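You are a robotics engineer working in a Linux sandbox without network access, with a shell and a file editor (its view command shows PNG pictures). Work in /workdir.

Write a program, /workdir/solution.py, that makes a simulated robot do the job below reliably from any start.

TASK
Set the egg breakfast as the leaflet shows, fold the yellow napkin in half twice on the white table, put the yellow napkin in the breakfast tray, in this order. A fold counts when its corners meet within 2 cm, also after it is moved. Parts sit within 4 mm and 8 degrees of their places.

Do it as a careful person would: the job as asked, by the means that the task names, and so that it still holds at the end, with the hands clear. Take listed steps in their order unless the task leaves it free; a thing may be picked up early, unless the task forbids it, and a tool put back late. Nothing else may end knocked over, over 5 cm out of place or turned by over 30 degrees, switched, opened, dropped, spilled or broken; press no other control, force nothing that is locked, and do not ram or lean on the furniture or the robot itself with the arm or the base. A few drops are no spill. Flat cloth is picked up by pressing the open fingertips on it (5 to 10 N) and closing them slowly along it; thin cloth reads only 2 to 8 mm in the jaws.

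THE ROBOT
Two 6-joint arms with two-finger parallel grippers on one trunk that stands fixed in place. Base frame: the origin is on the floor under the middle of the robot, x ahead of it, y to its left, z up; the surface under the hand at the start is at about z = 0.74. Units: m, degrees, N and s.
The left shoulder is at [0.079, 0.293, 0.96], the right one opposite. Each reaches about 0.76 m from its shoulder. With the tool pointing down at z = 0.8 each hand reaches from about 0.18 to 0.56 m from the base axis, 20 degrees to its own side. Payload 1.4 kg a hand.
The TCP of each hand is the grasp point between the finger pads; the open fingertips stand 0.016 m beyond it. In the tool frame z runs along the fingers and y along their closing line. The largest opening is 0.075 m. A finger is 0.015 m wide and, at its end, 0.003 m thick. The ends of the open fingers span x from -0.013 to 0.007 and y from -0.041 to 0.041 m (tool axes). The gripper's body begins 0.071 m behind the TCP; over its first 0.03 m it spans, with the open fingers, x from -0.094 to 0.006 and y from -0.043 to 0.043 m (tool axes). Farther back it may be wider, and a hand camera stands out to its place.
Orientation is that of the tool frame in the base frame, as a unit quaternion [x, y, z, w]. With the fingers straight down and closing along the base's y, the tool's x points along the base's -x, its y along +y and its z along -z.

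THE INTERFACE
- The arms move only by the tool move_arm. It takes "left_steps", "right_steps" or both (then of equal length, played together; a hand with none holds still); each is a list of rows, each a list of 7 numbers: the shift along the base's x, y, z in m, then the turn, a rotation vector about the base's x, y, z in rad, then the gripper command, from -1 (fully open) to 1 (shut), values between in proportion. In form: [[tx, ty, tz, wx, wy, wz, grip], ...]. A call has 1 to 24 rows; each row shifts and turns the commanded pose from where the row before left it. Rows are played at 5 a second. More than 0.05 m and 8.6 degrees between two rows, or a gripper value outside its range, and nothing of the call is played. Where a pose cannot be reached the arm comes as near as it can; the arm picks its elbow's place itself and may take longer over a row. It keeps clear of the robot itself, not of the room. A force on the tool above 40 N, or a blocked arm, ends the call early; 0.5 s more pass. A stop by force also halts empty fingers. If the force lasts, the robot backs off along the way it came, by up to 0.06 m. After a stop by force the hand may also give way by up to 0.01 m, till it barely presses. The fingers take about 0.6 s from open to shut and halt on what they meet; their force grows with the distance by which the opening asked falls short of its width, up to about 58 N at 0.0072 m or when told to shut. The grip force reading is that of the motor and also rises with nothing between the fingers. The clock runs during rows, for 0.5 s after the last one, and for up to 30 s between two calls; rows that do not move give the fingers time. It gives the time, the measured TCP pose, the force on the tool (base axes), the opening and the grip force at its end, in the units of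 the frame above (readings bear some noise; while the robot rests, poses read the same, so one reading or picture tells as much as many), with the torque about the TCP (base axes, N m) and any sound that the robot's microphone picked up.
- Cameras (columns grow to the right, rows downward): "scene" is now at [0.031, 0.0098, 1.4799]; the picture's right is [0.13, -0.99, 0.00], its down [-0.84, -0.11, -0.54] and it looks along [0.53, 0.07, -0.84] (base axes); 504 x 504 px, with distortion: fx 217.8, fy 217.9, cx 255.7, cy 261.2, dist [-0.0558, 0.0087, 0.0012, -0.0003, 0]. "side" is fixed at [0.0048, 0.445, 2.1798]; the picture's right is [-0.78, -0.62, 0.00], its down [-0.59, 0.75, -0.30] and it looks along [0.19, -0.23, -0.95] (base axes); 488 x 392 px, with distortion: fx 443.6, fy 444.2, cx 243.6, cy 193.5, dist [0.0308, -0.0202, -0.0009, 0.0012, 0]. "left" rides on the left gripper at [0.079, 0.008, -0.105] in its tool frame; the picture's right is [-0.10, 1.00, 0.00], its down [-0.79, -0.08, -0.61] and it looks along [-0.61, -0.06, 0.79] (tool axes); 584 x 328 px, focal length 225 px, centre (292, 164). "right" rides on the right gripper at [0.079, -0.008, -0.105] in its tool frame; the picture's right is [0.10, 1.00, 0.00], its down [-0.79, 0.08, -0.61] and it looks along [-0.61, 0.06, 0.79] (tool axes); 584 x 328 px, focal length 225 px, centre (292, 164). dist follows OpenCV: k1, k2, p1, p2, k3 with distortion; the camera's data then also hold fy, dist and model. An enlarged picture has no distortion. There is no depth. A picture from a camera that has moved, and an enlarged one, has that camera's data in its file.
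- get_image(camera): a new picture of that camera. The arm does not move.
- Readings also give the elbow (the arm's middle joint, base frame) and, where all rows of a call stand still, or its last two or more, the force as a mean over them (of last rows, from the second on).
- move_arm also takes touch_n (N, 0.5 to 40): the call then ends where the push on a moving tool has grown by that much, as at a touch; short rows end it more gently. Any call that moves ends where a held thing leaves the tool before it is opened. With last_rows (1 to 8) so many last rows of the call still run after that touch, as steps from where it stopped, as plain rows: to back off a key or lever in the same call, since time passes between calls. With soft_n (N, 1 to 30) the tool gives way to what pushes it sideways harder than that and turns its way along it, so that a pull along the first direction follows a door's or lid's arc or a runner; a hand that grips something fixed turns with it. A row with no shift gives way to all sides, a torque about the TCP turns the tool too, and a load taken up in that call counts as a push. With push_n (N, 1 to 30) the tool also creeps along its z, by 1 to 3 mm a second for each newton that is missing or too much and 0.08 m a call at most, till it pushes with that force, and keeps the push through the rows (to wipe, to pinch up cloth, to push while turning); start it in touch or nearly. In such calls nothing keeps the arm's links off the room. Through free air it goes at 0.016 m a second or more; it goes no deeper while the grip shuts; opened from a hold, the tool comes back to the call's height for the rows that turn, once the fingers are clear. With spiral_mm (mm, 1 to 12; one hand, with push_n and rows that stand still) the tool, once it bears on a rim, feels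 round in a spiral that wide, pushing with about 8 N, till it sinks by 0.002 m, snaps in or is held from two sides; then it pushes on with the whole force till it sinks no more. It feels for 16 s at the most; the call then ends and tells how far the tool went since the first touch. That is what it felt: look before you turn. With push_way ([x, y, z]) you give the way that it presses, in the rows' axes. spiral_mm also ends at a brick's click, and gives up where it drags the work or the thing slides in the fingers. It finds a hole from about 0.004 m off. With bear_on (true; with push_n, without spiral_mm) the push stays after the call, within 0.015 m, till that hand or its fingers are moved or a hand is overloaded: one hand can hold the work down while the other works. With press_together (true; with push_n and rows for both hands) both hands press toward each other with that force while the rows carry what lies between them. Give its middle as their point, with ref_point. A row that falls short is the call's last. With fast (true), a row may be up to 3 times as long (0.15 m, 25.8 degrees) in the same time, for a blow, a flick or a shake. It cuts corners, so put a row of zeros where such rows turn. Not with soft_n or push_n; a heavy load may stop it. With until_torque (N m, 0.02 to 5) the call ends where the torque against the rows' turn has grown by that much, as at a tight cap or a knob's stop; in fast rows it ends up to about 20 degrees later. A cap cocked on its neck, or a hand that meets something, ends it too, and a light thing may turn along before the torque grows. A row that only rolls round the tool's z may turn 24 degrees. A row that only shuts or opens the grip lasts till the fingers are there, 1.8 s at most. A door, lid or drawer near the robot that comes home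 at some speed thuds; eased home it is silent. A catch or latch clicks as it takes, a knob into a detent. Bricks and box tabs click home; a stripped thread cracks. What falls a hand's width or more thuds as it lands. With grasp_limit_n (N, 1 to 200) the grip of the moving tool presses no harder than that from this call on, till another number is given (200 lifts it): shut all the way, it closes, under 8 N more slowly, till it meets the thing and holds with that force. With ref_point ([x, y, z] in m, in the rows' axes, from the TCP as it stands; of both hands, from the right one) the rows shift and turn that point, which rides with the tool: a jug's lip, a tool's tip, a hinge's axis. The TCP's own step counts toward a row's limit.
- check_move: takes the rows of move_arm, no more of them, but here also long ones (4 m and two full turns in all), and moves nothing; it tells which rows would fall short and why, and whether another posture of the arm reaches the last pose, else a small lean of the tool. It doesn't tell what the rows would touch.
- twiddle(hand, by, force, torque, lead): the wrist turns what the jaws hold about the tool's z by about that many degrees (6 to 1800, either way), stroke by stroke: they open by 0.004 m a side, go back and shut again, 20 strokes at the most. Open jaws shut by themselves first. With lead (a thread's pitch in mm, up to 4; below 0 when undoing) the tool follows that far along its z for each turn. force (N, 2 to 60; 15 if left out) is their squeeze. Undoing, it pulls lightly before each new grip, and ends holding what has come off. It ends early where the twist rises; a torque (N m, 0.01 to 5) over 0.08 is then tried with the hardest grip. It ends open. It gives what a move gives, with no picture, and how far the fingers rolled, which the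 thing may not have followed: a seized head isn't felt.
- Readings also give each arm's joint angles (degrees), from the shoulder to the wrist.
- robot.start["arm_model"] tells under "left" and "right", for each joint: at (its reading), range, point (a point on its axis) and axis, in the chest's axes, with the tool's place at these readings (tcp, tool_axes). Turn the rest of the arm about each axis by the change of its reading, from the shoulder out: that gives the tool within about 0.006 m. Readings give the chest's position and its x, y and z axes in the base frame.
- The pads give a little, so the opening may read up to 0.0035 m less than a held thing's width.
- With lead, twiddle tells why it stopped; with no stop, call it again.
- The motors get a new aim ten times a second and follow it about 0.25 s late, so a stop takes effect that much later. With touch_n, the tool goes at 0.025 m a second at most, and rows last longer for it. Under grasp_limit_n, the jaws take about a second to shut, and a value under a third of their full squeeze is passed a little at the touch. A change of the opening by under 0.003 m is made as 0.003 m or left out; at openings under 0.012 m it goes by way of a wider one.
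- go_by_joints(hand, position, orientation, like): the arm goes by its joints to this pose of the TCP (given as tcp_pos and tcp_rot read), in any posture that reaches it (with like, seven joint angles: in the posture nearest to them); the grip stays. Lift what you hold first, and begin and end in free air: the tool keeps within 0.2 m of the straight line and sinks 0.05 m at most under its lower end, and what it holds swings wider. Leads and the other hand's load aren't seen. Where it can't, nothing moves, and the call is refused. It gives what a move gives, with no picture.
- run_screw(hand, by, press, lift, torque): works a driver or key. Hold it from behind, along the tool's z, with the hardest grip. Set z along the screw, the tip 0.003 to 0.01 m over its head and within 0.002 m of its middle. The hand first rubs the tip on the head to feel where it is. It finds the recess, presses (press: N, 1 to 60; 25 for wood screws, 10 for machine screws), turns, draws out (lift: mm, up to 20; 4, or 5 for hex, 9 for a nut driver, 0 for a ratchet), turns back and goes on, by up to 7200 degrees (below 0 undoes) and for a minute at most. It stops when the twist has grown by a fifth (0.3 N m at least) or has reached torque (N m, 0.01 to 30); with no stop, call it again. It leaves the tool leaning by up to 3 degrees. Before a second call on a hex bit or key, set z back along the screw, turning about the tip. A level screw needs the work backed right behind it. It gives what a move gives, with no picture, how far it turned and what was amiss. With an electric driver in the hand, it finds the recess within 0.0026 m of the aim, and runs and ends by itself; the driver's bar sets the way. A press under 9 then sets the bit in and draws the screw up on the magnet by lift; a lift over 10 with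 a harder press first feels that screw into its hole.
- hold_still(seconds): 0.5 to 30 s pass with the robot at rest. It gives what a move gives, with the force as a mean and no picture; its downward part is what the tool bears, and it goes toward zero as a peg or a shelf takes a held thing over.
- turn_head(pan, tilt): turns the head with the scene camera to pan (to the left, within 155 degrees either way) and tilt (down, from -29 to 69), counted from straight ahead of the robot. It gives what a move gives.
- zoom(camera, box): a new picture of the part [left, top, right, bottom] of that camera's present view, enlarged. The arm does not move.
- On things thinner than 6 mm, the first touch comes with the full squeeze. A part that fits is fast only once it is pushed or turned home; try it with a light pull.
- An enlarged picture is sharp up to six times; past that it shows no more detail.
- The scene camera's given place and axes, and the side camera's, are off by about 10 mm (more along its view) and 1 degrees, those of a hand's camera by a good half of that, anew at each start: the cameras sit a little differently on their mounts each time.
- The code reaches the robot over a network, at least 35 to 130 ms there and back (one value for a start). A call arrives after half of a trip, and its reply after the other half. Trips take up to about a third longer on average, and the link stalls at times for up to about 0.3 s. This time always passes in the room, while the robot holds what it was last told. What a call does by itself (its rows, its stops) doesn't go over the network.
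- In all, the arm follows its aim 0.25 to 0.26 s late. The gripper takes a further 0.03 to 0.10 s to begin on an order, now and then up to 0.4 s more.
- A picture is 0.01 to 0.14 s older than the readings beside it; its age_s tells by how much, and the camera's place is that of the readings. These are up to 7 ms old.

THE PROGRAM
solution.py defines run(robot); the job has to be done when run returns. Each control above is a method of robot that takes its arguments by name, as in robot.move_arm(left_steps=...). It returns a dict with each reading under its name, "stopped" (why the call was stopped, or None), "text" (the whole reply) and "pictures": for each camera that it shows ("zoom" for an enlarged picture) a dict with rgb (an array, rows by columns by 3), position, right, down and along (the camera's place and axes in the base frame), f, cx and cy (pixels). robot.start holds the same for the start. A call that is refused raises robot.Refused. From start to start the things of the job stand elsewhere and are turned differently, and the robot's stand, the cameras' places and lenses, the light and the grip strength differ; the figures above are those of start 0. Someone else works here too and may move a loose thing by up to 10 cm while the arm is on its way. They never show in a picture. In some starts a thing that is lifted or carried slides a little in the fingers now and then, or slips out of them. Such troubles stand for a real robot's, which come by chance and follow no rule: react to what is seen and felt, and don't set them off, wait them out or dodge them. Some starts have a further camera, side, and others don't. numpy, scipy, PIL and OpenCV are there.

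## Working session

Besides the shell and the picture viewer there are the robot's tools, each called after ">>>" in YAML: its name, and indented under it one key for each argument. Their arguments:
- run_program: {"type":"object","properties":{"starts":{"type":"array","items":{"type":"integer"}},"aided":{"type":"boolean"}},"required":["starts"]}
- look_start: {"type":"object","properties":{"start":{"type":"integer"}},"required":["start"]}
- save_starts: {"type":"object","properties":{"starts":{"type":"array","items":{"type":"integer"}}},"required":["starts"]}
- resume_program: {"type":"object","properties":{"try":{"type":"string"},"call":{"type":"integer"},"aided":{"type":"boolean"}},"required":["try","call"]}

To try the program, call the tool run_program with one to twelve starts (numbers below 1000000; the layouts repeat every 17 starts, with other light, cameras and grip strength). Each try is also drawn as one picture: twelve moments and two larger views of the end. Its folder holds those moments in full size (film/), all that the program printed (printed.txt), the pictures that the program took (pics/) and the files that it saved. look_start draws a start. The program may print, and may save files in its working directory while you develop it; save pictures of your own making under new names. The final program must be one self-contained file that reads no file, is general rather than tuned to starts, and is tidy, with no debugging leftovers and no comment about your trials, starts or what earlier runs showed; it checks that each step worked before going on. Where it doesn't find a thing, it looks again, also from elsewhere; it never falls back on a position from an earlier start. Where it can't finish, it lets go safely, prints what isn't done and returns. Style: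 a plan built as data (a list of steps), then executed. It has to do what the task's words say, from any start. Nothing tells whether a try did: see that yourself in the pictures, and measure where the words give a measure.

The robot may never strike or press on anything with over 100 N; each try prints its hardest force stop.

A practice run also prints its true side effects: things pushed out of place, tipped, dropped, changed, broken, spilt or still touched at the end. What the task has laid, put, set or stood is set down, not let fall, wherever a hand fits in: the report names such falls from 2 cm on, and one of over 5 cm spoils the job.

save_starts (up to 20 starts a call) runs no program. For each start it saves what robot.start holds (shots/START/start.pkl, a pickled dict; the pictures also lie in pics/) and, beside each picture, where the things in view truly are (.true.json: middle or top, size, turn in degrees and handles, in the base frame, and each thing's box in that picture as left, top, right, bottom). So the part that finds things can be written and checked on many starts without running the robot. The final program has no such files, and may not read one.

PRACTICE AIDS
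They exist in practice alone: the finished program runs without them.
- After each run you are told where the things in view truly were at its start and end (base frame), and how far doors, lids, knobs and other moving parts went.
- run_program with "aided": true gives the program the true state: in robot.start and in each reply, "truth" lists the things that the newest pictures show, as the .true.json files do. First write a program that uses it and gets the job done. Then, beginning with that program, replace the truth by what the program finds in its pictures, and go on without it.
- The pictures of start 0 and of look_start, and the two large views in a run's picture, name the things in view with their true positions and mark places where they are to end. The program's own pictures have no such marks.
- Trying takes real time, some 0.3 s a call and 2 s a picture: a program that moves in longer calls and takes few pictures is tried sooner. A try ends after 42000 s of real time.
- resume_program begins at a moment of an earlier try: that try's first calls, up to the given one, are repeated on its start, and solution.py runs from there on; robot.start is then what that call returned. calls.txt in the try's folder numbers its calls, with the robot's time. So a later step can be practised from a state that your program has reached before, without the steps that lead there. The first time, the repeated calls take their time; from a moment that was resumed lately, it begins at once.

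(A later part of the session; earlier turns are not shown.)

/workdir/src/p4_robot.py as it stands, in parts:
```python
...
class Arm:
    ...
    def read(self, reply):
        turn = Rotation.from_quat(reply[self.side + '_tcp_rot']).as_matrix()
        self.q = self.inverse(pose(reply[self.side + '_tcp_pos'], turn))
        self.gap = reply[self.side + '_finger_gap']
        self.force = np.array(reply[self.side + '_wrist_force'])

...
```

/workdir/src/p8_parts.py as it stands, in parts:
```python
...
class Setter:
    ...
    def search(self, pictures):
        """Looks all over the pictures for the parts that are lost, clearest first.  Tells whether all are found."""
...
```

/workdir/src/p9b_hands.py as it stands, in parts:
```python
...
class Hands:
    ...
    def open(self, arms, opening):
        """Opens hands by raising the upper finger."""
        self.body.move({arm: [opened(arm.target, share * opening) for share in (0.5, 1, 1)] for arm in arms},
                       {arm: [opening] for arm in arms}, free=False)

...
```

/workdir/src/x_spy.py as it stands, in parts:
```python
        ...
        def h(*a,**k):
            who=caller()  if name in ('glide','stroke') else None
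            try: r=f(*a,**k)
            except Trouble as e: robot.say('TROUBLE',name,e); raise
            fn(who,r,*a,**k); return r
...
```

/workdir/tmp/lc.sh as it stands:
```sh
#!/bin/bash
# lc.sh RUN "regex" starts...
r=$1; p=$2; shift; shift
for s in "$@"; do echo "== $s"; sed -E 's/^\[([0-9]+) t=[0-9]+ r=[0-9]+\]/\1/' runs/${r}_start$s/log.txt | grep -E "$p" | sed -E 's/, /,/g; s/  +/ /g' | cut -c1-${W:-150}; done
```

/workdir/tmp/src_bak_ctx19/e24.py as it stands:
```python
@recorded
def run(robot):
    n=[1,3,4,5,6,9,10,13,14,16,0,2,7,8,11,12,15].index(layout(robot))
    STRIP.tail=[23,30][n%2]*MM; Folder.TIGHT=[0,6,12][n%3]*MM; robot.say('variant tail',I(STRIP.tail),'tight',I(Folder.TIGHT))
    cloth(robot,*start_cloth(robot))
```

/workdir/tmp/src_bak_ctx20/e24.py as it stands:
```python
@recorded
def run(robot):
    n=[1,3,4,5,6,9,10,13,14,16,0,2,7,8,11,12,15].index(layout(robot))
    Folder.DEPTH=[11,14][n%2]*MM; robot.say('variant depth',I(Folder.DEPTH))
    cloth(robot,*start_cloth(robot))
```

```bash
cd /workdir && cat src/x_spy.py | head -150; cat src/e24.py
```

```text
import sys, itertools
VIEWS=[(0,10,0,.42),(35,10,-15,.38),(-30,25,10,.34)]
def corners(robot): return np.array(robot.truth['yellow napkin'][0]['own_corners'])
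def I(v): return np.round(np.asarray(v)*1000).astype(int).tolist()
def offs(K):
    if max(norm(K[0]-K[i]) for i in (1,2,3))<.15: return f'{I(K[1:]-K[0])} max {max(I([norm(a-b) for a,b in itertools.combinations(K,2)]))}'
    return ' '.join(f'{i}-{j}:{I(K[i]-K[j])}' for i,j in ((3,0),(2,1)) if norm(K[i]-K[j])<.12)
def virtual(c):
    for (x,r),sh in zip(TRAY.RINGS,(CUP,SALT,PEPPER,CUP)):
        T=c.belief.tray@pose([x,TRAY.RING_Y,TRAY.FLOOR]); c.things.append(Thing(sh,T))
        if sh is CUP: c.things.append(Thing(BROWN_EGG,shifted(T,.019*Z)))
def watch(robot,c,F,hands=True):
    L,R=arms=c.body.arms; H=F.hands; robot.cloth=[]; look=c.belief.look; count={}
    if getattr(robot.__dict__.get('data'),'append',None) is None: robot.data=[]
    def keep(*k):
        p=look(*k)
        robot.data.append(dict(call=len(robot.log)-1,camera=p.pose,arms=[a.pose for a in arms],gaps=[a.gap for a in arms],K=corners(robot),x=c.belief.x.copy(),left=c.left)); return p
    c.belief.look=keep
    def state(): return ' '.join(f'{a.side[0].upper()}{I(fingertips(a.pose)-TABLE*Z)}g{mm(a.gap)}' for a in arms if abs(a.pose[1,3])<.62 and a.pose[0,3]>.24)
    def shots(label,eyes=()):
        y=c.belief.tray[1,3]; c.belief.look(None,box(.2,.7,y+.08,y+.6) if 'tray' not in label or label[-1] in '01' else box(.25,.7,y-.2,y+.25)); K=corners(robot)
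        robot.say('   ',label,I(K-TABLE*Z),offs(K),state())
        for a in eyes: c.belief.look(a)
    def caller(depth=2):
        f=sys._getframe(depth)
        while f.f_code.co_name in ('draw','h','drag','haul','<lambda>'): f=f.f_back
        n=f.f_code.co_name.replace('_',' '); count[n]=count.get(n,-1)+1; return f'{n} {count[n]}'
    def after(obj,name,fn):
        f=getattr(obj,name)
        def h(*a,**k):
            who=caller()  if name in ('glide','stroke') else None
            try: r=f(*a,**k)
            except Trouble as e: robot.say('TROUBLE',name,e); raise
            fn(who,r,*a,**k); return r
        setattr(obj,name,h)
    post=H.posture; whys=[]
    def posture(arm,point,wish,*a,**k):
        T=post(arm,point,wish,*a,**k); J=H.crowding(arm,T,**{n:v for n,v in k.items() if n in ('opening','others','room')})
        whys.append(f"{arm.side[0]}{(rotvec(wish.T@T[:3,:3])/DEG).round().astype(int).tolist()}".replace(' ','')+(f'J{J:.0f}' if J>1.5 else '')); return T
    H.posture=posture
    def flush():
        odd=[w for w in whys if 'J' in w]; del whys[:]; return ' '.join(odd)
    def glided(who,r,keys,*a,**k):
        odd=flush()
        if odd: robot.say('      keys',odd)
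        shots(who,list(keys[0]) if hands and k.get('rest') else ())
    after(H,'glide',glided)
    def stroked(who,r,arm,keys,*a): robot.say('stroke',I(fingertips(keys[0])[:2]),I((fingertips(keys[-1])-fingertips(keys[0]))[:2]),'did',I(r[:2]),flush()); shots(who)
    after(H,'stroke',stroked)
    feel=c.belief.feel
    def felt(arm,spot,n,o,q=None):
        at=lambda:fingertips(arm.true(arm.q if q is None else q,arm.errors)); p=at(); feel(arm,spot,n,o,q); robot.say('felt' if q is None else 'rehearsed',n,mm(at()-p))
    c.belief.feel=felt
    def near(P): K=corners(robot); return I((P-K[np.linalg.norm(K-P,axis=1).argmin()])[:2])
    after(F,'survey',lambda who,r,*a:robot.say('survey',I(np.linalg.norm(sides(r[1]),axis=1)),round(heading(sides(r[1])[1])/DEG),[near(P) for P in r[1]],'   seen',I(corners(robot)-TABLE*Z),offs(corners(robot))))
    after(F,'corner',lambda who,r,arm,n,*a:robot.say('sight '+arm.side if arm else 'corner','HIDDEN' if r is n else '','moved',I((r-n)[:2]),'err',near(r)))
    after(F,'jutting',lambda who,r,n,*a:robot.say('jutting',I(r[0]),'over',I(r[1]-c.left),'moved',I((r-n)[:2]),'true',I(corners(robot)-[0,c.left,TABLE])))
    after(F,'grip',lambda who,r,P,*a:(robot.say('grip',r,'hold',I(P-fingertips(L.pose)),flush()),shots('gripped',[L])))
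    after(F,'straddle',lambda who,r,*a:(robot.say('straddle',I(r),I((corners(robot)[3]-fingertips(R.pose))@R.pose[:3,:3]),flush()),shots('both',[R])))
    after(F,'find_edges',lambda who,r:robot.say('edges',I(c.near-robot.truth['white table'][0]['top'][0]+.35),I(c.left-robot.truth['white table'][0]['top'][1]-.708),flush()))
    for n in ('present','take','bring','free','turn_packet'): after(F,n,lambda *a:None)
    see=Drape.see0=getattr(Drape,'see0',Drape.see_inset)
    def see_inset(s,arm): see(s,arm); robot.say('insets',I(list(s.insets.values())),'tail',I(s.tails[L]),'skew',round(s.skew))
    Drape.see_inset=see_inset
    hem=Drape.hem0=getattr(Drape,'hem0',Drape.see_hem)
    def see_hem(s): hem(s); robot.say('hem err',*map(near,s.corners.values()))
    Drape.see_hem=see_hem
    mv=c.body.move
    def move(paths,*a,**k):
        r=mv(paths,*a,**k)
        for arm,p in paths.items():
            e=arm.pose[:3,3]-p[-1][:3,3]
            if norm(e)>12*MM and 'pushes' not in k and sys._getframe(1).f_code.co_name not in ('travel','stroke'): robot.say('  off',sys._getframe(1).f_code.co_name,arm.side,I(e))
        return r
    c.body.move=move; return shots
def start_cloth(robot):
    c=Cell(robot); F=Folder(c); L,R=c.body.arms; c.park(L,R); c.find_tray(); shots=watch(robot,c,F)
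    for a in (R,L): robot.say('calib',c.calibrate(a))
    return c,F,shots
def cloth(robot,c,F,shots):
    F.free(); virtual(c); F.find_edges(); F.fold_once(); c.park(*c.body.arms); shots('FOLD 1'); F.fold_again(); c.park(*c.body.arms); shots('FOLD 2'); F.put_in_tray()
    try: F.check_tray()
    finally: shots('IN tray'); robot.say('bed',I(apply(inv(c.belief.tray),corners(robot))-TRAY.BED))
@recorded
def run(robot):
    cloth(robot,*start_cloth(robot))
```

```bash
cd /workdir && W=170 tmp/lc.sh 032 "straddle|both|hang 0|insets|fold [0-4]|hem err|sight|FOLD 1" 190 201
```

```text
== 190
59 straddle 37 [40,-17,-15] 
60 both [[653,134,0],[518,443,8],[451,265,300],[319,138,3]] L[466,251,279]g1.7 R[332,175,27]g1.7
63 hang 0 [[373,126,15],[324,446,34],[286,416,376],[314,90,342]] L[310,409,359]g1.7 R[333,120,351]g1.7
66 insets [22,28] tail 32 skew -2
68 fold 0 [[410,76,0],[443,413,0],[502,440,242],[527,90,217]] L[517,423,221]g1.7 R[543,124,227]g1.7
69 hem err [-90,19] [-33,8]
71 fold 1 [[411,74,0],[444,413,0],[528,441,198],[550,90,175]] L[542,424,177]g1.7 R[566,125,185]g1.7
72 hem err [-91,19] [-34,10]
74 fold 2 [[413,74,0],[444,413,0],[381,436,84],[405,79,66]] 3-0:[-8,5,66] 2-1:[-63,23,84] L[398,415,69]g1.7 R[421,117,74]g1.7
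77 sight left HIDDEN moved [0,0] err [-28,-4]
78 sight right moved [39,-3] err [3,7]
80 fold 3 [[413,74,0],[444,412,0],[371,434,53],[429,78,42]] 3-0:[16,4,42] 2-1:[-73,22,53] L[390,414,42]g1.7 R[445,116,51]g1.7
83 sight left HIDDEN moved [0,0] err [-18,-2]
84 sight right moved [-1,0] err [2,7]
86 fold 4 [[413,75,0],[446,410,0],[368,437,26],[430,79,23]] 3-0:[17,4,23] 2-1:[-78,27,26] L[388,416,15]g1.7 R[438,116,21]g1.7
97 FOLD 1 [[412,72,0],[448,408,0],[358,435,2],[399,83,2]] 3-0:[-13,11,2] 2-1:[-90,27,2] 
126 sight left moved [-3,4] err [-3,-3]
130 sight left moved [-3,0] err [-6,-3]
134 sight left moved [4,0] err [-2,-3]
== 201
75 straddle 37 [26,-21,-11] 
76 both [[640,123,0],[529,438,14],[441,257,301],[320,138,9]] L[459,246,282]g1.7 R[320,170,23]g1.7
79 hang 0 [[380,120,18],[298,448,36],[282,413,378],[323,85,352]] L[307,413,360]g1.7 R[331,115,352]g1.7
82 insets [19,29] tail 33 skew -5
84 fold 0 [[443,103,0],[366,433,0],[503,437,242],[532,88,219]] L[519,426,220]g1.7 R[539,119,222]g1.7
85 hem err [3,-4] [-32,-1]
87 fold 1 [[454,103,0],[364,430,0],[541,435,199],[590,109,174]] L[560,424,177]g1.7 R[596,142,179]g1.7
88 hem err [2,-3] [-8,-28]
90 fold 2 [[464,105,0],[359,428,0],[392,424,85],[476,80,62]] 3-0:[12,-25,62] 2-1:[33,-4,85] L[410,408,71]g1.7 R[488,110,75]g1.7
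93 sight left moved [-5,-1] err [2,-3]
94 sight right moved [-15,33] err [-32,3]
96 fold 3 [[464,106,0],[359,430,0],[382,429,54],[449,101,36]] 3-0:[-15,-5,36] 2-1:[23,-1,54] L[401,412,43]g1.7 R[459,134,46]g1.7
99 sight left moved [-1,2] err [1,-3]
100 sight right moved [0,2] err [-31,4]
102 fold 4 [[463,106,0],[359,430,0],[374,431,24],[452,103,22]] 3-0:[-11,-3,22] 2-1:[15,1,24] L[394,414,15]g1.7 R[454,137,19]g1.7
113 FOLD 1 [[462,104,0],[359,430,0],[366,429,9],[446,98,9]] 3-0:[-16,-6,9] 2-1:[7,-1,9] 
151 sight left moved [2,-4] err [-17,-2]
155 sight left moved [0,1] err [-18,-1]
159 sight left moved [2,-1] err [-16,-1]
```

```bash
cd /workdir && python3 - <<'E'
import re,glob,json
for run in ('031','032'):
  for d in sorted(glob.glob(f'runs/{run}_start*')):
    t=open(d+'/log.txt').read().split('\n'); o={}
    for l in t:
        m=re.search(r'\s(hang 0|fold [012]|FOLD 1) (\[\[.*?\]\])(.*)',l)
        if m and m.group(1) not in o: o[m.group(1)]=(json.loads(m.group(2)),m.group(3))
    if 'fold 1' not in o: continue
    s=int(d.split('start')[1]); h=o['hang 0'][0]
    hands=re.findall(r'[LR]\[(.*?)\]',o['hang 0'][1])
    print(s,s%17,'hang K0',h[0],'K1',h[1],'L',hands[0],'R',hands[1],'| f0',o['fold 0'][0][0][0],o['fold 0'][0][1][0],'f1',o['fold 1'][0][0][0],o['fold 1'][0][1][0],'F1',o['FOLD 1'][0][0][0],o['FOLD 1'][0][1][0])
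E
```

```text
171 1 hang K0 [388, 159, 38] K1 [342, 473, 34] L 310, 456, 360 R 330, 168, 358 | f0 423 375 f1 417 395 F1 412 395
172 2 hang K0 [343, 15, 17] K1 [318, 348, 28] L 299, 319, 357 R 299, 17, 354 | f0 391 371 f1 407 364 F1 402 363
173 3 hang K0 [379, 123, 16] K1 [315, 445, 30] L 309, 417, 357 R 331, 119, 352 | f0 403 369 f1 401 386 F1 396 388
174 4 hang K0 [381, 119, 23] K1 [313, 440, 36] L 309, 407, 360 R 329, 119, 351 | f0 408 384 f1 407 403 F1 398 405
175 5 hang K0 [337, 44, 24] K1 [297, 391, 28] L 299, 366, 359 R 300, 70, 358 | f0 372 384 f1 376 388 F1 376 390
176 6 hang K0 [332, 0, 26] K1 [304, 336, 33] L 300, 313, 361 R 300, 18, 360 | f0 383 376 f1 390 373 F1 385 375
178 8 hang K0 [373, 138, 38] K1 [319, 477, 30] L 311, 460, 358 R 330, 169, 357 | f0 415 376 f1 413 389 F1 417 390
179 9 hang K0 [330, 56, 21] K1 [299, 404, 32] L 298, 367, 357 R 301, 75, 353 | f0 370 376 f1 370 376 F1 373 375
180 10 hang K0 [326, -62, 30] K1 [310, 289, 32] L 298, 268, 361 R 298, -26, 356 | f0 385 378 f1 389 384 F1 386 388
183 13 hang K0 [330, 59, 22] K1 [333, 372, 31] L 299, 367, 360 R 301, 69, 350 | f0 400 393 f1 399 413 F1 392 408
184 14 hang K0 [329, 78, 70] K1 [286, 417, 33] L 308, 432, 362 R 332, 139, 357 | f0 454 376 f1 494 381 F1 492 384
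186 16 hang K0 [324, -55, 26] K1 [284, 285, 29] L 299, 273, 359 R 299, -24, 356 | f0 382 379 f1 380 381 F1 375 378
187 0 hang K0 [381, 177, 28] K1 [322, 480, 34] L 308, 465, 361 R 332, 164, 356 | f0 400 380 f1 395 398 F1 394 400
188 1 hang K0 [378, 149, 46] K1 [320, 491, 33] L 309, 461, 360 R 329, 166, 358 | f0 403 367 f1 411 378 F1 393 377
189 2 hang K0 [323, 19, 7] K1 [313, 354, 28] L 298, 316, 357 R 300, 18, 356 | f0 391 369 f1 391 367 F1 371 362
190 3 hang K0 [373, 126, 15] K1 [324, 446, 34] L 310, 409, 359 R 333, 120, 351 | f0 410 443 f1 411 444 F1 412 448
191 4 hang K0 [370, 114, 23] K1 [326, 445, 33] L 307, 416, 360 R 332, 117, 353 | f0 420 374 f1 421 377 F1 401 371
192 5 hang K0 [334, 56, 24] K1 [297, 374, 29] L 298, 361, 356 R 300, 70, 360 | f0 394 376 f1 389 386 F1 386 390
193 6 hang K0 [330, 8, 23] K1 [259, 344, 32] L 296, 316, 357 R 300, 19, 352 | f0 384 360 f1 378 369 F1 384 369
196 9 hang K0 [332, 49, 22] K1 [303, 394, 29] L 299, 361, 357 R 299, 73, 355 | f0 410 383 f1 415 385 F1 418 380
197 10 hang K0 [332, -60, 28] K1 [311, 287, 32] L 297, 265, 362 R 300, -29, 358 | f0 381 379 f1 377 392 F1 375 395
200 13 hang K0 [301, 76, 23] K1 [341, 379, 35] L 299, 364, 360 R 300, 74, 355 | f0 400 384 f1 398 389 F1 391 392
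201 14 hang K0 [380, 120, 18] K1 [298, 448, 36] L 307, 413, 360 R 331, 115, 352 | f0 443 366 f1 454 364 F1 462 359
203 16 hang K0 [333, -55, 23] K1 [300, 294, 31] L 302, 263, 360 R 299, -28, 353 | f0 384 373 f1 378 390 F1 360 394
```

```bash
cd /workdir && python3 tmp/lab.py 032 1.0 4 "hang 0,fold 0,fold 1,FOLD 1" 190 201 192 && echo ok
```

```text
ok
```

View /workdir/tmp/m.png

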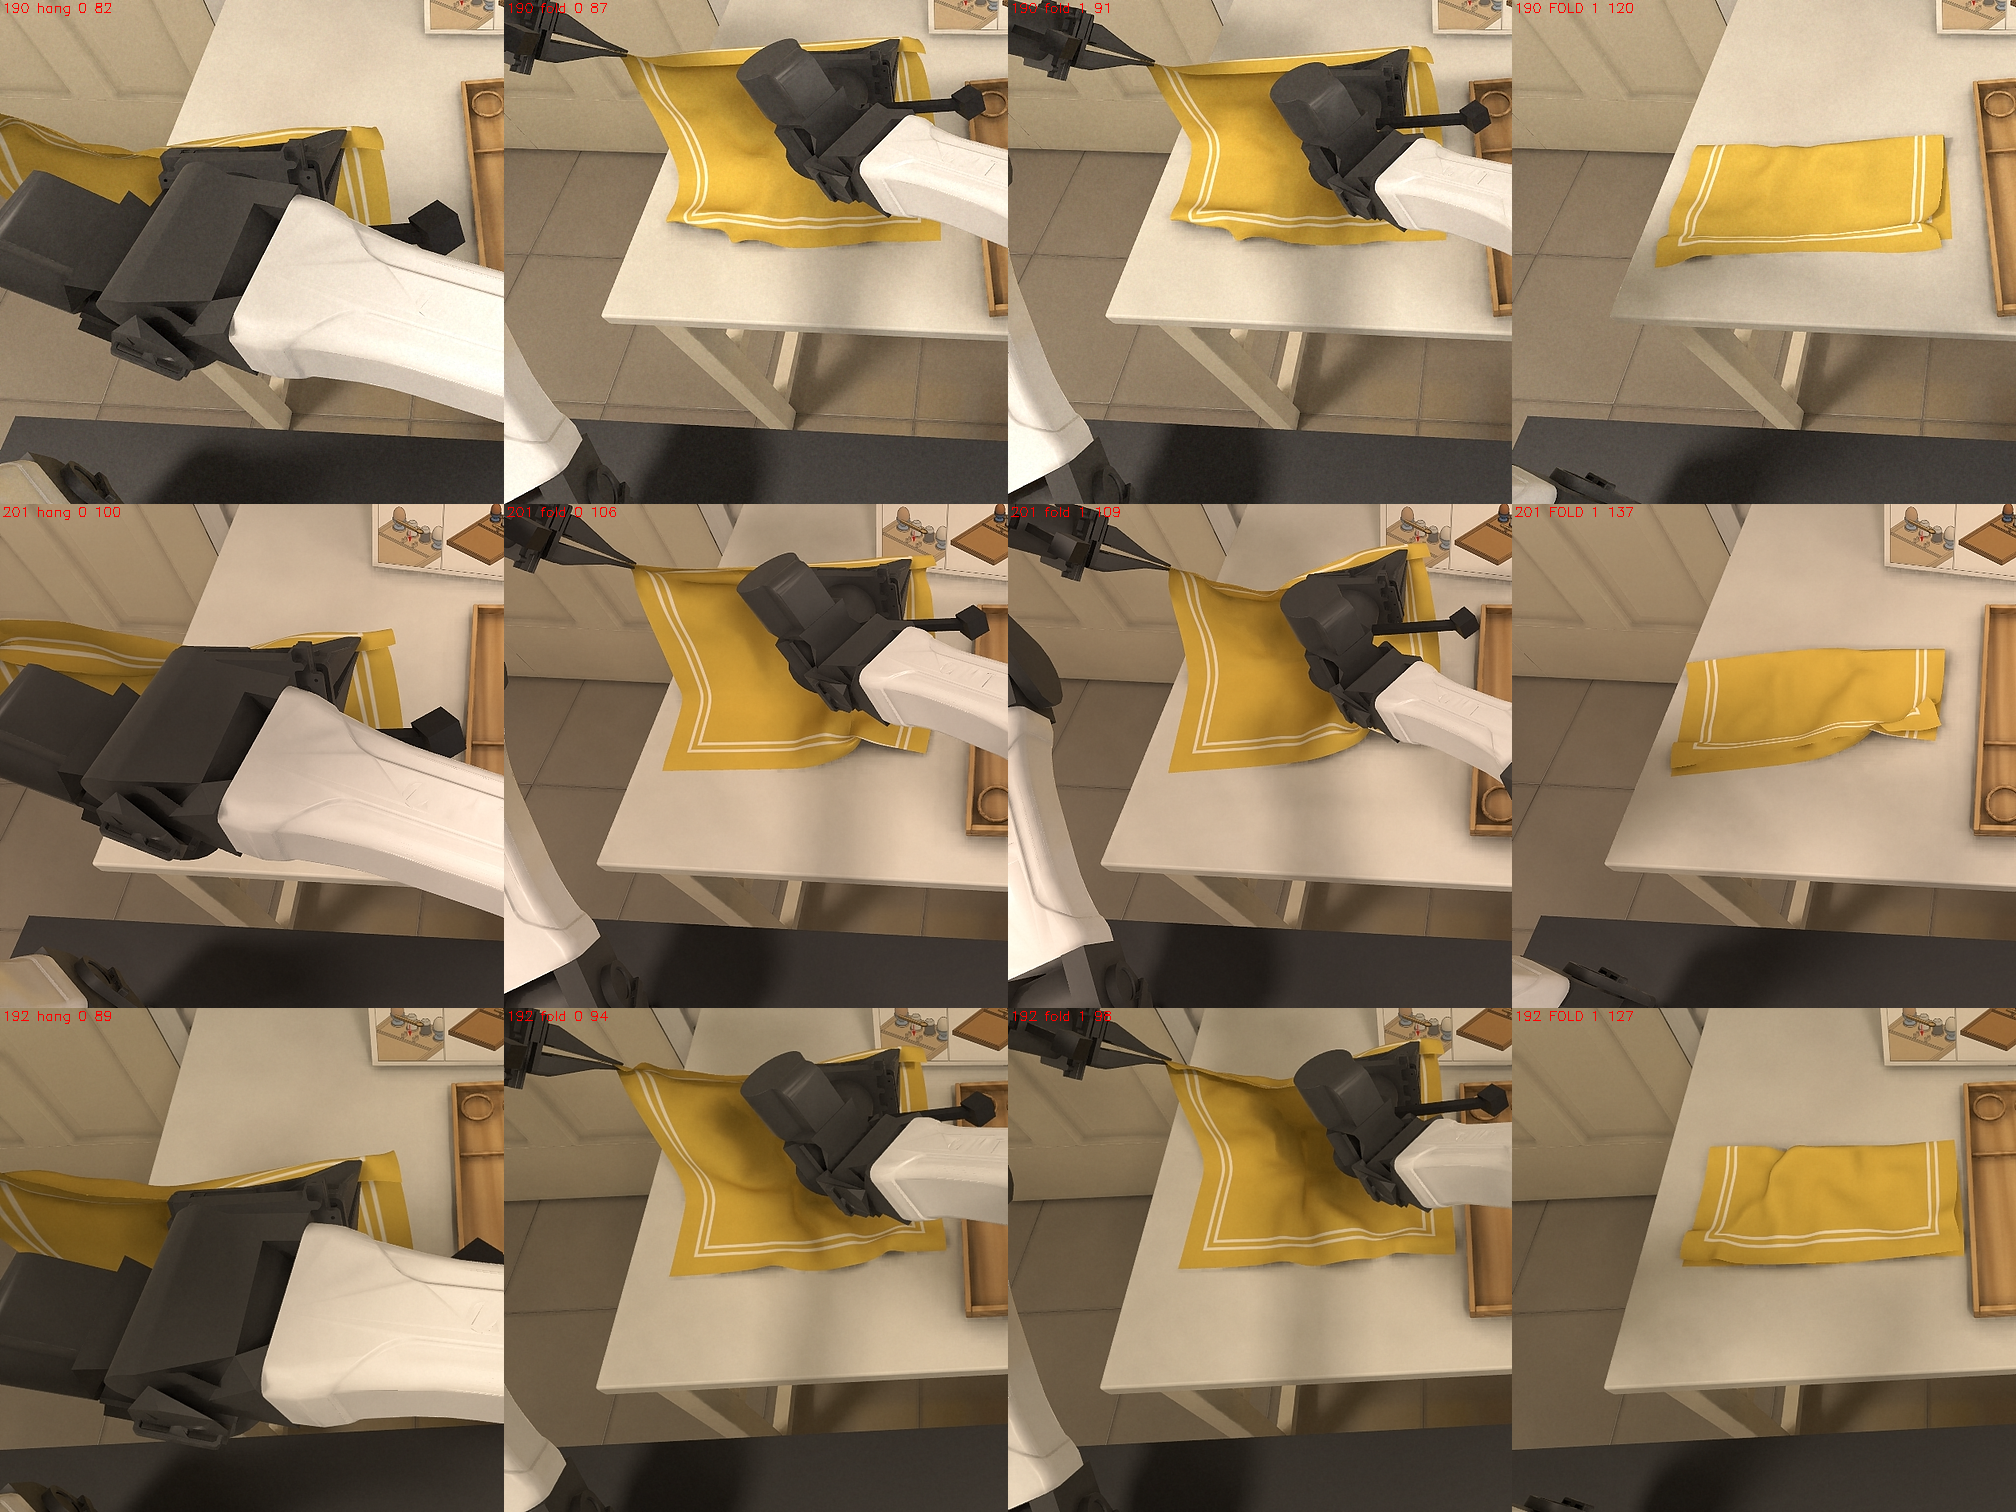

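```bash
cd /workdir && cat tmp/k3.py; python3 tmp/k3.py 031; python3 tmp/k3.py 032
```

```text
import sys,re,json,glob,numpy as np
f=lambda v:','.join(map(str,v))
for d in sorted(glob.glob(f'runs/{sys.argv[1]}_start*')):
    L=open(d+'/log.txt').read().split('\n'); s=d.split('start')[1]
    if sys.argv[2:] and s not in sys.argv[2:]: continue
    rows=[]
    for l in L:
        m=re.search(r'\] +(hang 0|fold \d|release \d|FOLD 1) (\[\[.*?\]\])',l)
        if m: rows.append((m.group(1),np.array(json.loads(m.group(2))),{a:np.array(json.loads(r.group(1))) for a in 'LR' for r in [re.search(a+r'(\[.*?\])g',l)] if r}))
    if len(rows)<6: continue
    n=[r[0] for r in rows].index('release 0'); land=rows[n-1]
    for a,lo,up in (('R',0,3),('L',1,2)):
        Ks=[r[1] for r in rows[1:]]
        print(s if a=='R' else '   ',a,'low',f(Ks[0][lo][:2]),'mv',' '.join(f((B[lo]-A[lo])[:2]) for A,B in zip(Ks,Ks[1:])),'| top-low x',' '.join(str(K[up][0]-K[lo][0]) for K in Ks[2:-1]),'=>',f(Ks[-1][up]-Ks[-1][lo]),'| top-hand',f(land[1][up]-land[2][a]),'hz',land[2][a][2])
171 R low 423,120 mv -6,-4 0,0 0,-2 -3,1 0,0 -2,0 | top-low x 28 26 13 13 => 14,2,8 | top-hand 2,-37,7 hz 22
    L low 375,471 mv 20,-4 0,0 0,0 0,1 0,0 0,0 | top-low x 20 13 13 -1 => -1,1,3 | top-hand -15,22,10 hz 16
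172 R low 391,0 mv 16,2 0,0 0,-1 1,-3 0,0 -6,-2 | top-low x 5 3 -16 -16 => -33,9,1 | top-hand -13,-33,2 hz 18
    L low 371,344 mv -7,0 0,0 -1,1 1,1 -1,0 0,-2 | top-low x 19 16 15 9 => 9,-3,8 | top-hand -14,18,7 hz 13
173 R low 403,80 mv -2,-3 0,0 0,-1 -1,1 0,0 -4,-2 | top-low x 29 28 15 15 => 16,-1,5 | top-hand 2,-33,4 hz 19
    L low 369,425 mv 17,0 0,0 1,0 0,1 0,0 1,-1 | top-low x 19 13 13 -1 => -2,-4,0 | top-hand -15,11,6 hz 14
174 R low 408,80 mv -1,0 0,0 -3,-1 -1,1 0,0 -5,-2 | top-low x 9 11 -7 -6 => -6,5,0 | top-hand -16,-32,12 hz 17
    L low 384,430 mv 19,2 1,0 0,1 1,2 0,-1 0,-2 | top-low x 16 8 7 -2 => -3,0,0 | top-hand -19,21,10 hz 18
175 R low 372,29 mv 4,-3 0,0 2,-1 -1,1 0,0 -1,0 | top-low x 21 17 0 0 => 2,1,4 | top-hand -5,-38,10 hz 18
    L low 384,381 mv 4,-4 0,0 1,1 1,1 0,0 0,0 | top-low x 18 13 12 2 => 2,-1,5 | top-hand -13,18,7 hz 14
176 R low 383,-20 mv 7,-3 0,0 1,-1 0,1 0,0 -6,-5 | top-low x 16 16 2 2 => 1,1,1 | top-hand -8,-40,7 hz 21
    L low 376,331 mv -3,-2 0,0 1,0 0,1 0,0 1,-4 | top-low x 21 14 14 5 => 6,-1,7 | top-hand -18,20,8 hz 15
178 R low 415,116 mv -2,-2 1,-2 4,-2 0,0 0,0 -1,0 | top-low x 7 2 -8 -7 => -6,-1,1 | top-hand -14,-37,5 hz 18
    L low 376,470 mv 13,-6 0,0 1,0 0,1 0,0 0,0 | top-low x 22 12 12 -3 => -3,-2,5 | top-hand -20,21,10 hz 16
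179 R low 370,32 mv 0,0 0,0 1,1 2,-2 0,0 0,0 | top-low x 13 15 -5 -5 => -5,3,3 | top-hand -11,-34,13 hz 17
    L low 376,389 mv 0,0 0,0 0,0 -1,-1 0,0 0,0 | top-low x 19 12 13 2 => 1,2,4 | top-hand -19,19,9 hz 14
180 R low 385,-80 mv 4,-3 0,0 2,-1 -3,4 0,1 -2,1 | top-low x 16 14 -12 -11 => -10,6,2 | top-hand -2,-41,10 hz 19
    L low 378,278 mv 6,-3 0,0 3,0 0,4 1,1 0,0 | top-low x 19 9 9 -1 => -1,-3,5 | top-hand -18,14,8 hz 15
183 R low 400,20 mv -1,-6 -1,-1 -1,1 -1,0 0,0 -4,-2 | top-low x 9 10 0 2 => -1,0,1 | top-hand -15,-32,13 hz 18
    L low 393,370 mv 20,-5 0,0 1,1 0,0 0,0 -6,-4 | top-low x 19 13 13 1 => 1,0,3 | top-hand -16,20,7 hz 15
184 R low 454,78 mv 40,-13 0,0 0,0 -2,2 0,0 0,0 | top-low x -38 -41 -59 -59 => -60,37,0 | top-hand -23,-14,13 hz 20
    L low 376,427 mv 5,-21 0,-1 3,2 0,0 0,0 0,0 | top-low x 19 15 16 13 => 13,-45,1 | top-hand -9,-37,-16 hz 18
186 R low 382,-72 mv -2,-2 0,-1 1,0 0,-1 0,0 -6,-8 | top-low x 0 2 -4 -3 => -3,3,0 | top-hand -21,-35,4 hz 18
    L low 379,283 mv 2,-7 0,0 0,0 0,0 0,-1 -3,-7 | top-low x 16 14 14 4 => 3,6,2 | top-hand -21,13,9 hz 15
187 R low 400,139 mv -5,-10 3,-1 0,0 2,-1 -6,0 0,0 0,0 | top-low x 28 20 17 9 9 => 9,1,1 | top-hand -8,-27,0 hz 18
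    L low 380,470 mv 18,-3 1,2 1,0 0,0 0,0 0,1 0,0 | top-low x 27 18 14 14 1 => 1,2,0 | top-hand -17,22,9 hz 15
188 R low 403,149 mv 8,-7 7,-2 1,1 0,0 -26,0 0,0 0,0 | top-low x 24 20 20 13 12 => 12,1,2 | top-hand -9,-31,-4 hz 22
    L low 367,478 mv 11,-5 -3,-1 -1,1 0,1 4,7 -1,0 0,0 | top-low x 36 23 16 12 9 => 9,-1,1 | top-hand -16,22,9 hz 14
189 R low 391,-5 mv 0,1 -1,-1 -1,2 -17,2 -1,1 0,0 0,0 | top-low x 31 22 33 20 20 => 20,0,1 | top-hand -12,-35,-4 hz 17
    L low 369,343 mv -2,-1 -4,0 0,1 -1,2 0,0 0,0 0,0 | top-low x 34 19 17 17 8 => 8,-1,5 | top-hand -14,21,8 hz 12
190 R low 410,76 mv 1,-2 2,0 0,0 0,1 -1,-3 0,0 0,0 | top-low x -8 16 17 -13 -13 => -13,11,2 | top-hand -8,-37,2 hz 21
    L low 443,413 mv 1,0 0,0 0,-1 2,-2 2,-2 0,0 0,0 | top-low x -63 -73 -78 -81 -90 => -90,27,2 | top-hand -20,21,11 hz 15
191 R low 420,95 mv 1,-1 1,-2 0,0 -18,0 -3,1 0,0 0,0 | top-low x 17 7 25 13 13 => 13,-5,5 | top-hand -15,-37,7 hz 17
    L low 374,434 mv 3,-4 -3,0 -2,3 -1,2 0,0 0,1 0,0 | top-low x 37 20 13 13 0 => 0,-5,0 | top-hand -16,19,9 hz 13
192 R low 394,26 mv -5,-7 -1,-5 1,0 -1,0 -2,0 0,0 0,0 | top-low x 26 15 12 7 7 => 7,2,4 | top-hand -18,-38,1 hz 20
    L low 376,365 mv 10,-4 2,-1 0,1 1,1 1,1 0,0 0,0 | top-low x 32 18 12 11 9 => 9,3,2 | top-hand -17,20,10 hz 15
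193 R low 384,-14 mv -6,2 2,0 0,0 4,-1 0,-1 0,0 0,0 | top-low x 24 14 5 -4 -4 => -4,9,0 | top-hand -18,-26,3 hz 15
    L low 360,337 mv 9,-2 -1,1 0,0 1,2 0,2 0,0 0,0 | top-low x 29 18 16 15 13 => 13,-4,1 | top-hand -15,13,6 hz 14
196 R low 410,35 mv 5,-2 7,0 1,1 -3,0 -1,0 -1,0 0,0 | top-low x 17 6 8 -4 -3 => -3,-4,9 | top-hand -4,-28,13 hz 17
    L low 383,382 mv 2,-2 -1,0 0,0 -2,1 0,1 -2,0 0,0 | top-low x 36 20 15 15 9 => 9,2,1 | top-hand -14,22,9 hz 13
197 R low 381,-74 mv -4,-3 0,0 0,0 0,0 -2,3 0,0 0,0 | top-low x 42 23 13 -5 -5 => -5,10,4 | top-hand -5,-40,3 hz 18
    L low 379,281 mv 13,-4 0,0 0,0 1,0 2,3 0,0 0,0 | top-low x 24 17 11 9 1 => 1,-7,1 | top-hand -20,16,9 hz 13
200 R low 400,33 mv -2,0 1,-1 -4,-2 -2,-1 -2,2 0,0 0,0 | top-low x 36 21 16 10 10 => 10,3,10 | top-hand -5,-36,-1 hz 15
    L low 384,376 mv 5,0 -1,1 1,0 3,1 1,0 -1,0 0,0 | top-low x 29 25 19 18 10 => 10,2,-4 | top-hand -15,22,9 hz 12
201 R low 443,103 mv 11,0 10,2 0,1 -1,0 -1,-2 0,0 0,0 | top-low x 12 -15 -11 -16 -16 => -16,-6,9 | top-hand -2,-34,3 hz 19
    L low 366,433 mv -2,-3 -5,-2 0,2 0,0 0,0 0,0 0,0 | top-low x 33 23 15 15 7 => 7,-1,9 | top-hand -20,17,9 hz 15
203 R low 384,-80 mv -6,-3 -2,-2 -13,4 -4,0 1,0 0,0 0,0 | top-low x 35 23 11 3 3 => 3,3,6 | top-hand -13,-40,2 hz 16
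    L low 373,276 mv 17,-8 0,-1 1,2 2,0 2,2 -1,0 0,0 | top-low x 29 15 6 4 0 => 0,-6,1 | top-hand -20,19,7 hz 15
```

```bash
cd /workdir && W=200 tmp/lc.sh 032 "bed|FOLD 2|IN tray" 187 188 189 191 192 193 196 197 200 201 203 | cut -c1-190; grep -n "class TRAY" -A22 src/p3_shapes.py
```

```text
== 187
187 FOLD 2 [[406,175,0],[416,167,6],[412,163,3],[414,176,1]] [[10,-8,6],[6,-12,3],[8,1,1]] max 14 
236 IN tray [[329,95,6],[320,85,12],[315,91,7],[324,84,7]] [[-9,-10,6],[-14,-4,1],[-5,-11,1]] max 15 
236 bed [[-109,-85,0],[-98,-93,6],[-104,-99,1],[-98,-89,1]]
== 188
154 FOLD 2 [[396,188,0],[405,179,8],[414,180,3],[407,189,1]] [[9,-9,8],[18,-8,3],[11,1,1]] max 20 
202 IN tray [[294,79,6],[287,76,24],[286,63,15],[293,70,7]] [[-7,-3,18],[-8,-16,9],[-1,-9,1]] max 20 
202 bed [[-96,-103,0],[-93,-109,18],[-80,-109,9],[-87,-103,1]]
== 189
186 FOLD 2 [[369,34,0],[371,39,1],[385,35,2],[391,30,0]] [[2,5,1],[16,1,2],[22,-4,0]] max 22 
237 IN tray [[356,-71,6],[358,-70,9],[354,-85,9],[348,-94,8]] [[2,1,3],[-2,-14,3],[-8,-23,2]] max 26 
237 bed [[-116,-99,0],[-117,-97,3],[-102,-103,3],[-94,-110,2]]
== 191
194 FOLD 2 [[407,124,0],[416,127,1],[415,127,1],[426,120,1]] [[9,3,1],[8,3,1],[19,-4,1]] max 19 
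244 IN tray [[235,39,6],[235,29,23],[234,32,17],[229,27,18]] [[0,-10,17],[-1,-7,11],[-6,-12,12]] max 20 
244 bed [[-106,-104,0],[-96,-104,17],[-99,-105,11],[-93,-110,12]]
== 192
163 FOLD 2 [[387,90,0],[392,94,1],[397,88,1],[394,91,1]] [[5,4,1],[10,-2,1],[7,1,1]] max 10 
214 IN tray [[330,-16,6],[343,-18,7],[334,-23,7],[330,-21,7]] [[13,-2,1],[4,-7,1],[0,-5,1]] max 13 
214 bed [[-102,-94,0],[-100,-80,1],[-95,-89,1],[-97,-93,1]]
== 193
175 FOLD 2 [[376,42,0],[381,41,1],[392,44,1],[376,42,1]] [[5,-1,1],[16,2,1],[0,0,1]] max 16 
227 IN tray [[308,-52,6],[310,-57,15],[308,-68,16],[307,-51,9]] [[2,-5,9],[0,-16,10],[-1,1,3]] max 19 
227 bed [[-118,-102,0],[-113,-100,9],[-102,-103,10],[-119,-103,3]]
== 196
146 FOLD 2 [[415,88,0],[406,93,11],[414,92,2],[414,78,1]] [[-9,5,11],[-1,4,2],[-1,-10,1]] max 20 
197 IN tray [[378,-36,6],[388,-45,20],[381,-40,11],[368,-34,9]] [[10,-9,14],[3,-4,5],[-10,2,3]] max 25 
197 bed [[-84,-99,0],[-76,-89,14],[-80,-96,5],[-86,-109,3]]
== 197
158 FOLD 2 [[371,-8,0],[373,-12,0],[378,-14,1],[371,-5,1]] [[2,-4,0],[7,-6,1],[0,3,1]] max 11 
211 IN tray [[381,-119,6],[385,-115,6],[378,-122,7],[384,-121,7]] [[4,4,0],[-3,-3,1],[3,-2,1]] max 10 
211 bed [[-95,-94,0],[-100,-90,0],[-92,-96,1],[-94,-90,1]]
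== 200
163 FOLD 2 [[388,91,0],[386,89,0],[406,79,0],[401,91,0]] [[-2,-2,0],[18,-12,0],[13,0,0]] max 22 
212 IN tray [[373,-4,6],[372,-4,8],[359,-24,6],[371,-15,7]] [[-1,0,2],[-14,-20,0],[-2,-11,1]] max 24 
212 bed [[107,88,0],[107,89,2],[87,103,0],[96,91,1]]
== 201
173 FOLD 2 [[457,159,0],[438,153,1],[449,154,1],[445,153,1]] [[-19,-6,1],[-8,-5,1],[-12,-6,1]] max 20 
221 IN tray [[432,-5,6],[440,12,15],[431,-1,14],[430,6,6]] [[8,17,9],[-1,4,8],[-2,11,0]] max 21 
221 bed [[69,101,0],[86,93,9],[73,102,8],[80,103,0]]
== 203
171 FOLD 2 [[365,-30,0],[363,-25,1],[364,-13,2],[375,-29,1]] [[-2,5,1],[-1,17,2],[10,1,1]] max 19 
223 IN tray [[333,-138,26],[335,-140,35],[344,-139,32],[332,-144,27]] [[2,-2,9],[11,-1,6],[-1,-6,1]] max 14 
223 bed [[-103,-114,20],[-101,-112,29],[-103,-103,26],[-97,-115,21]]
```

```bash
cd /workdir && python3 tmp/lab.py 032 0.66 6 "FOLD 2,IN tray" 187 188 189 191 192 193 196 197 200 201 203 && echo ok
```

```text
ok
```

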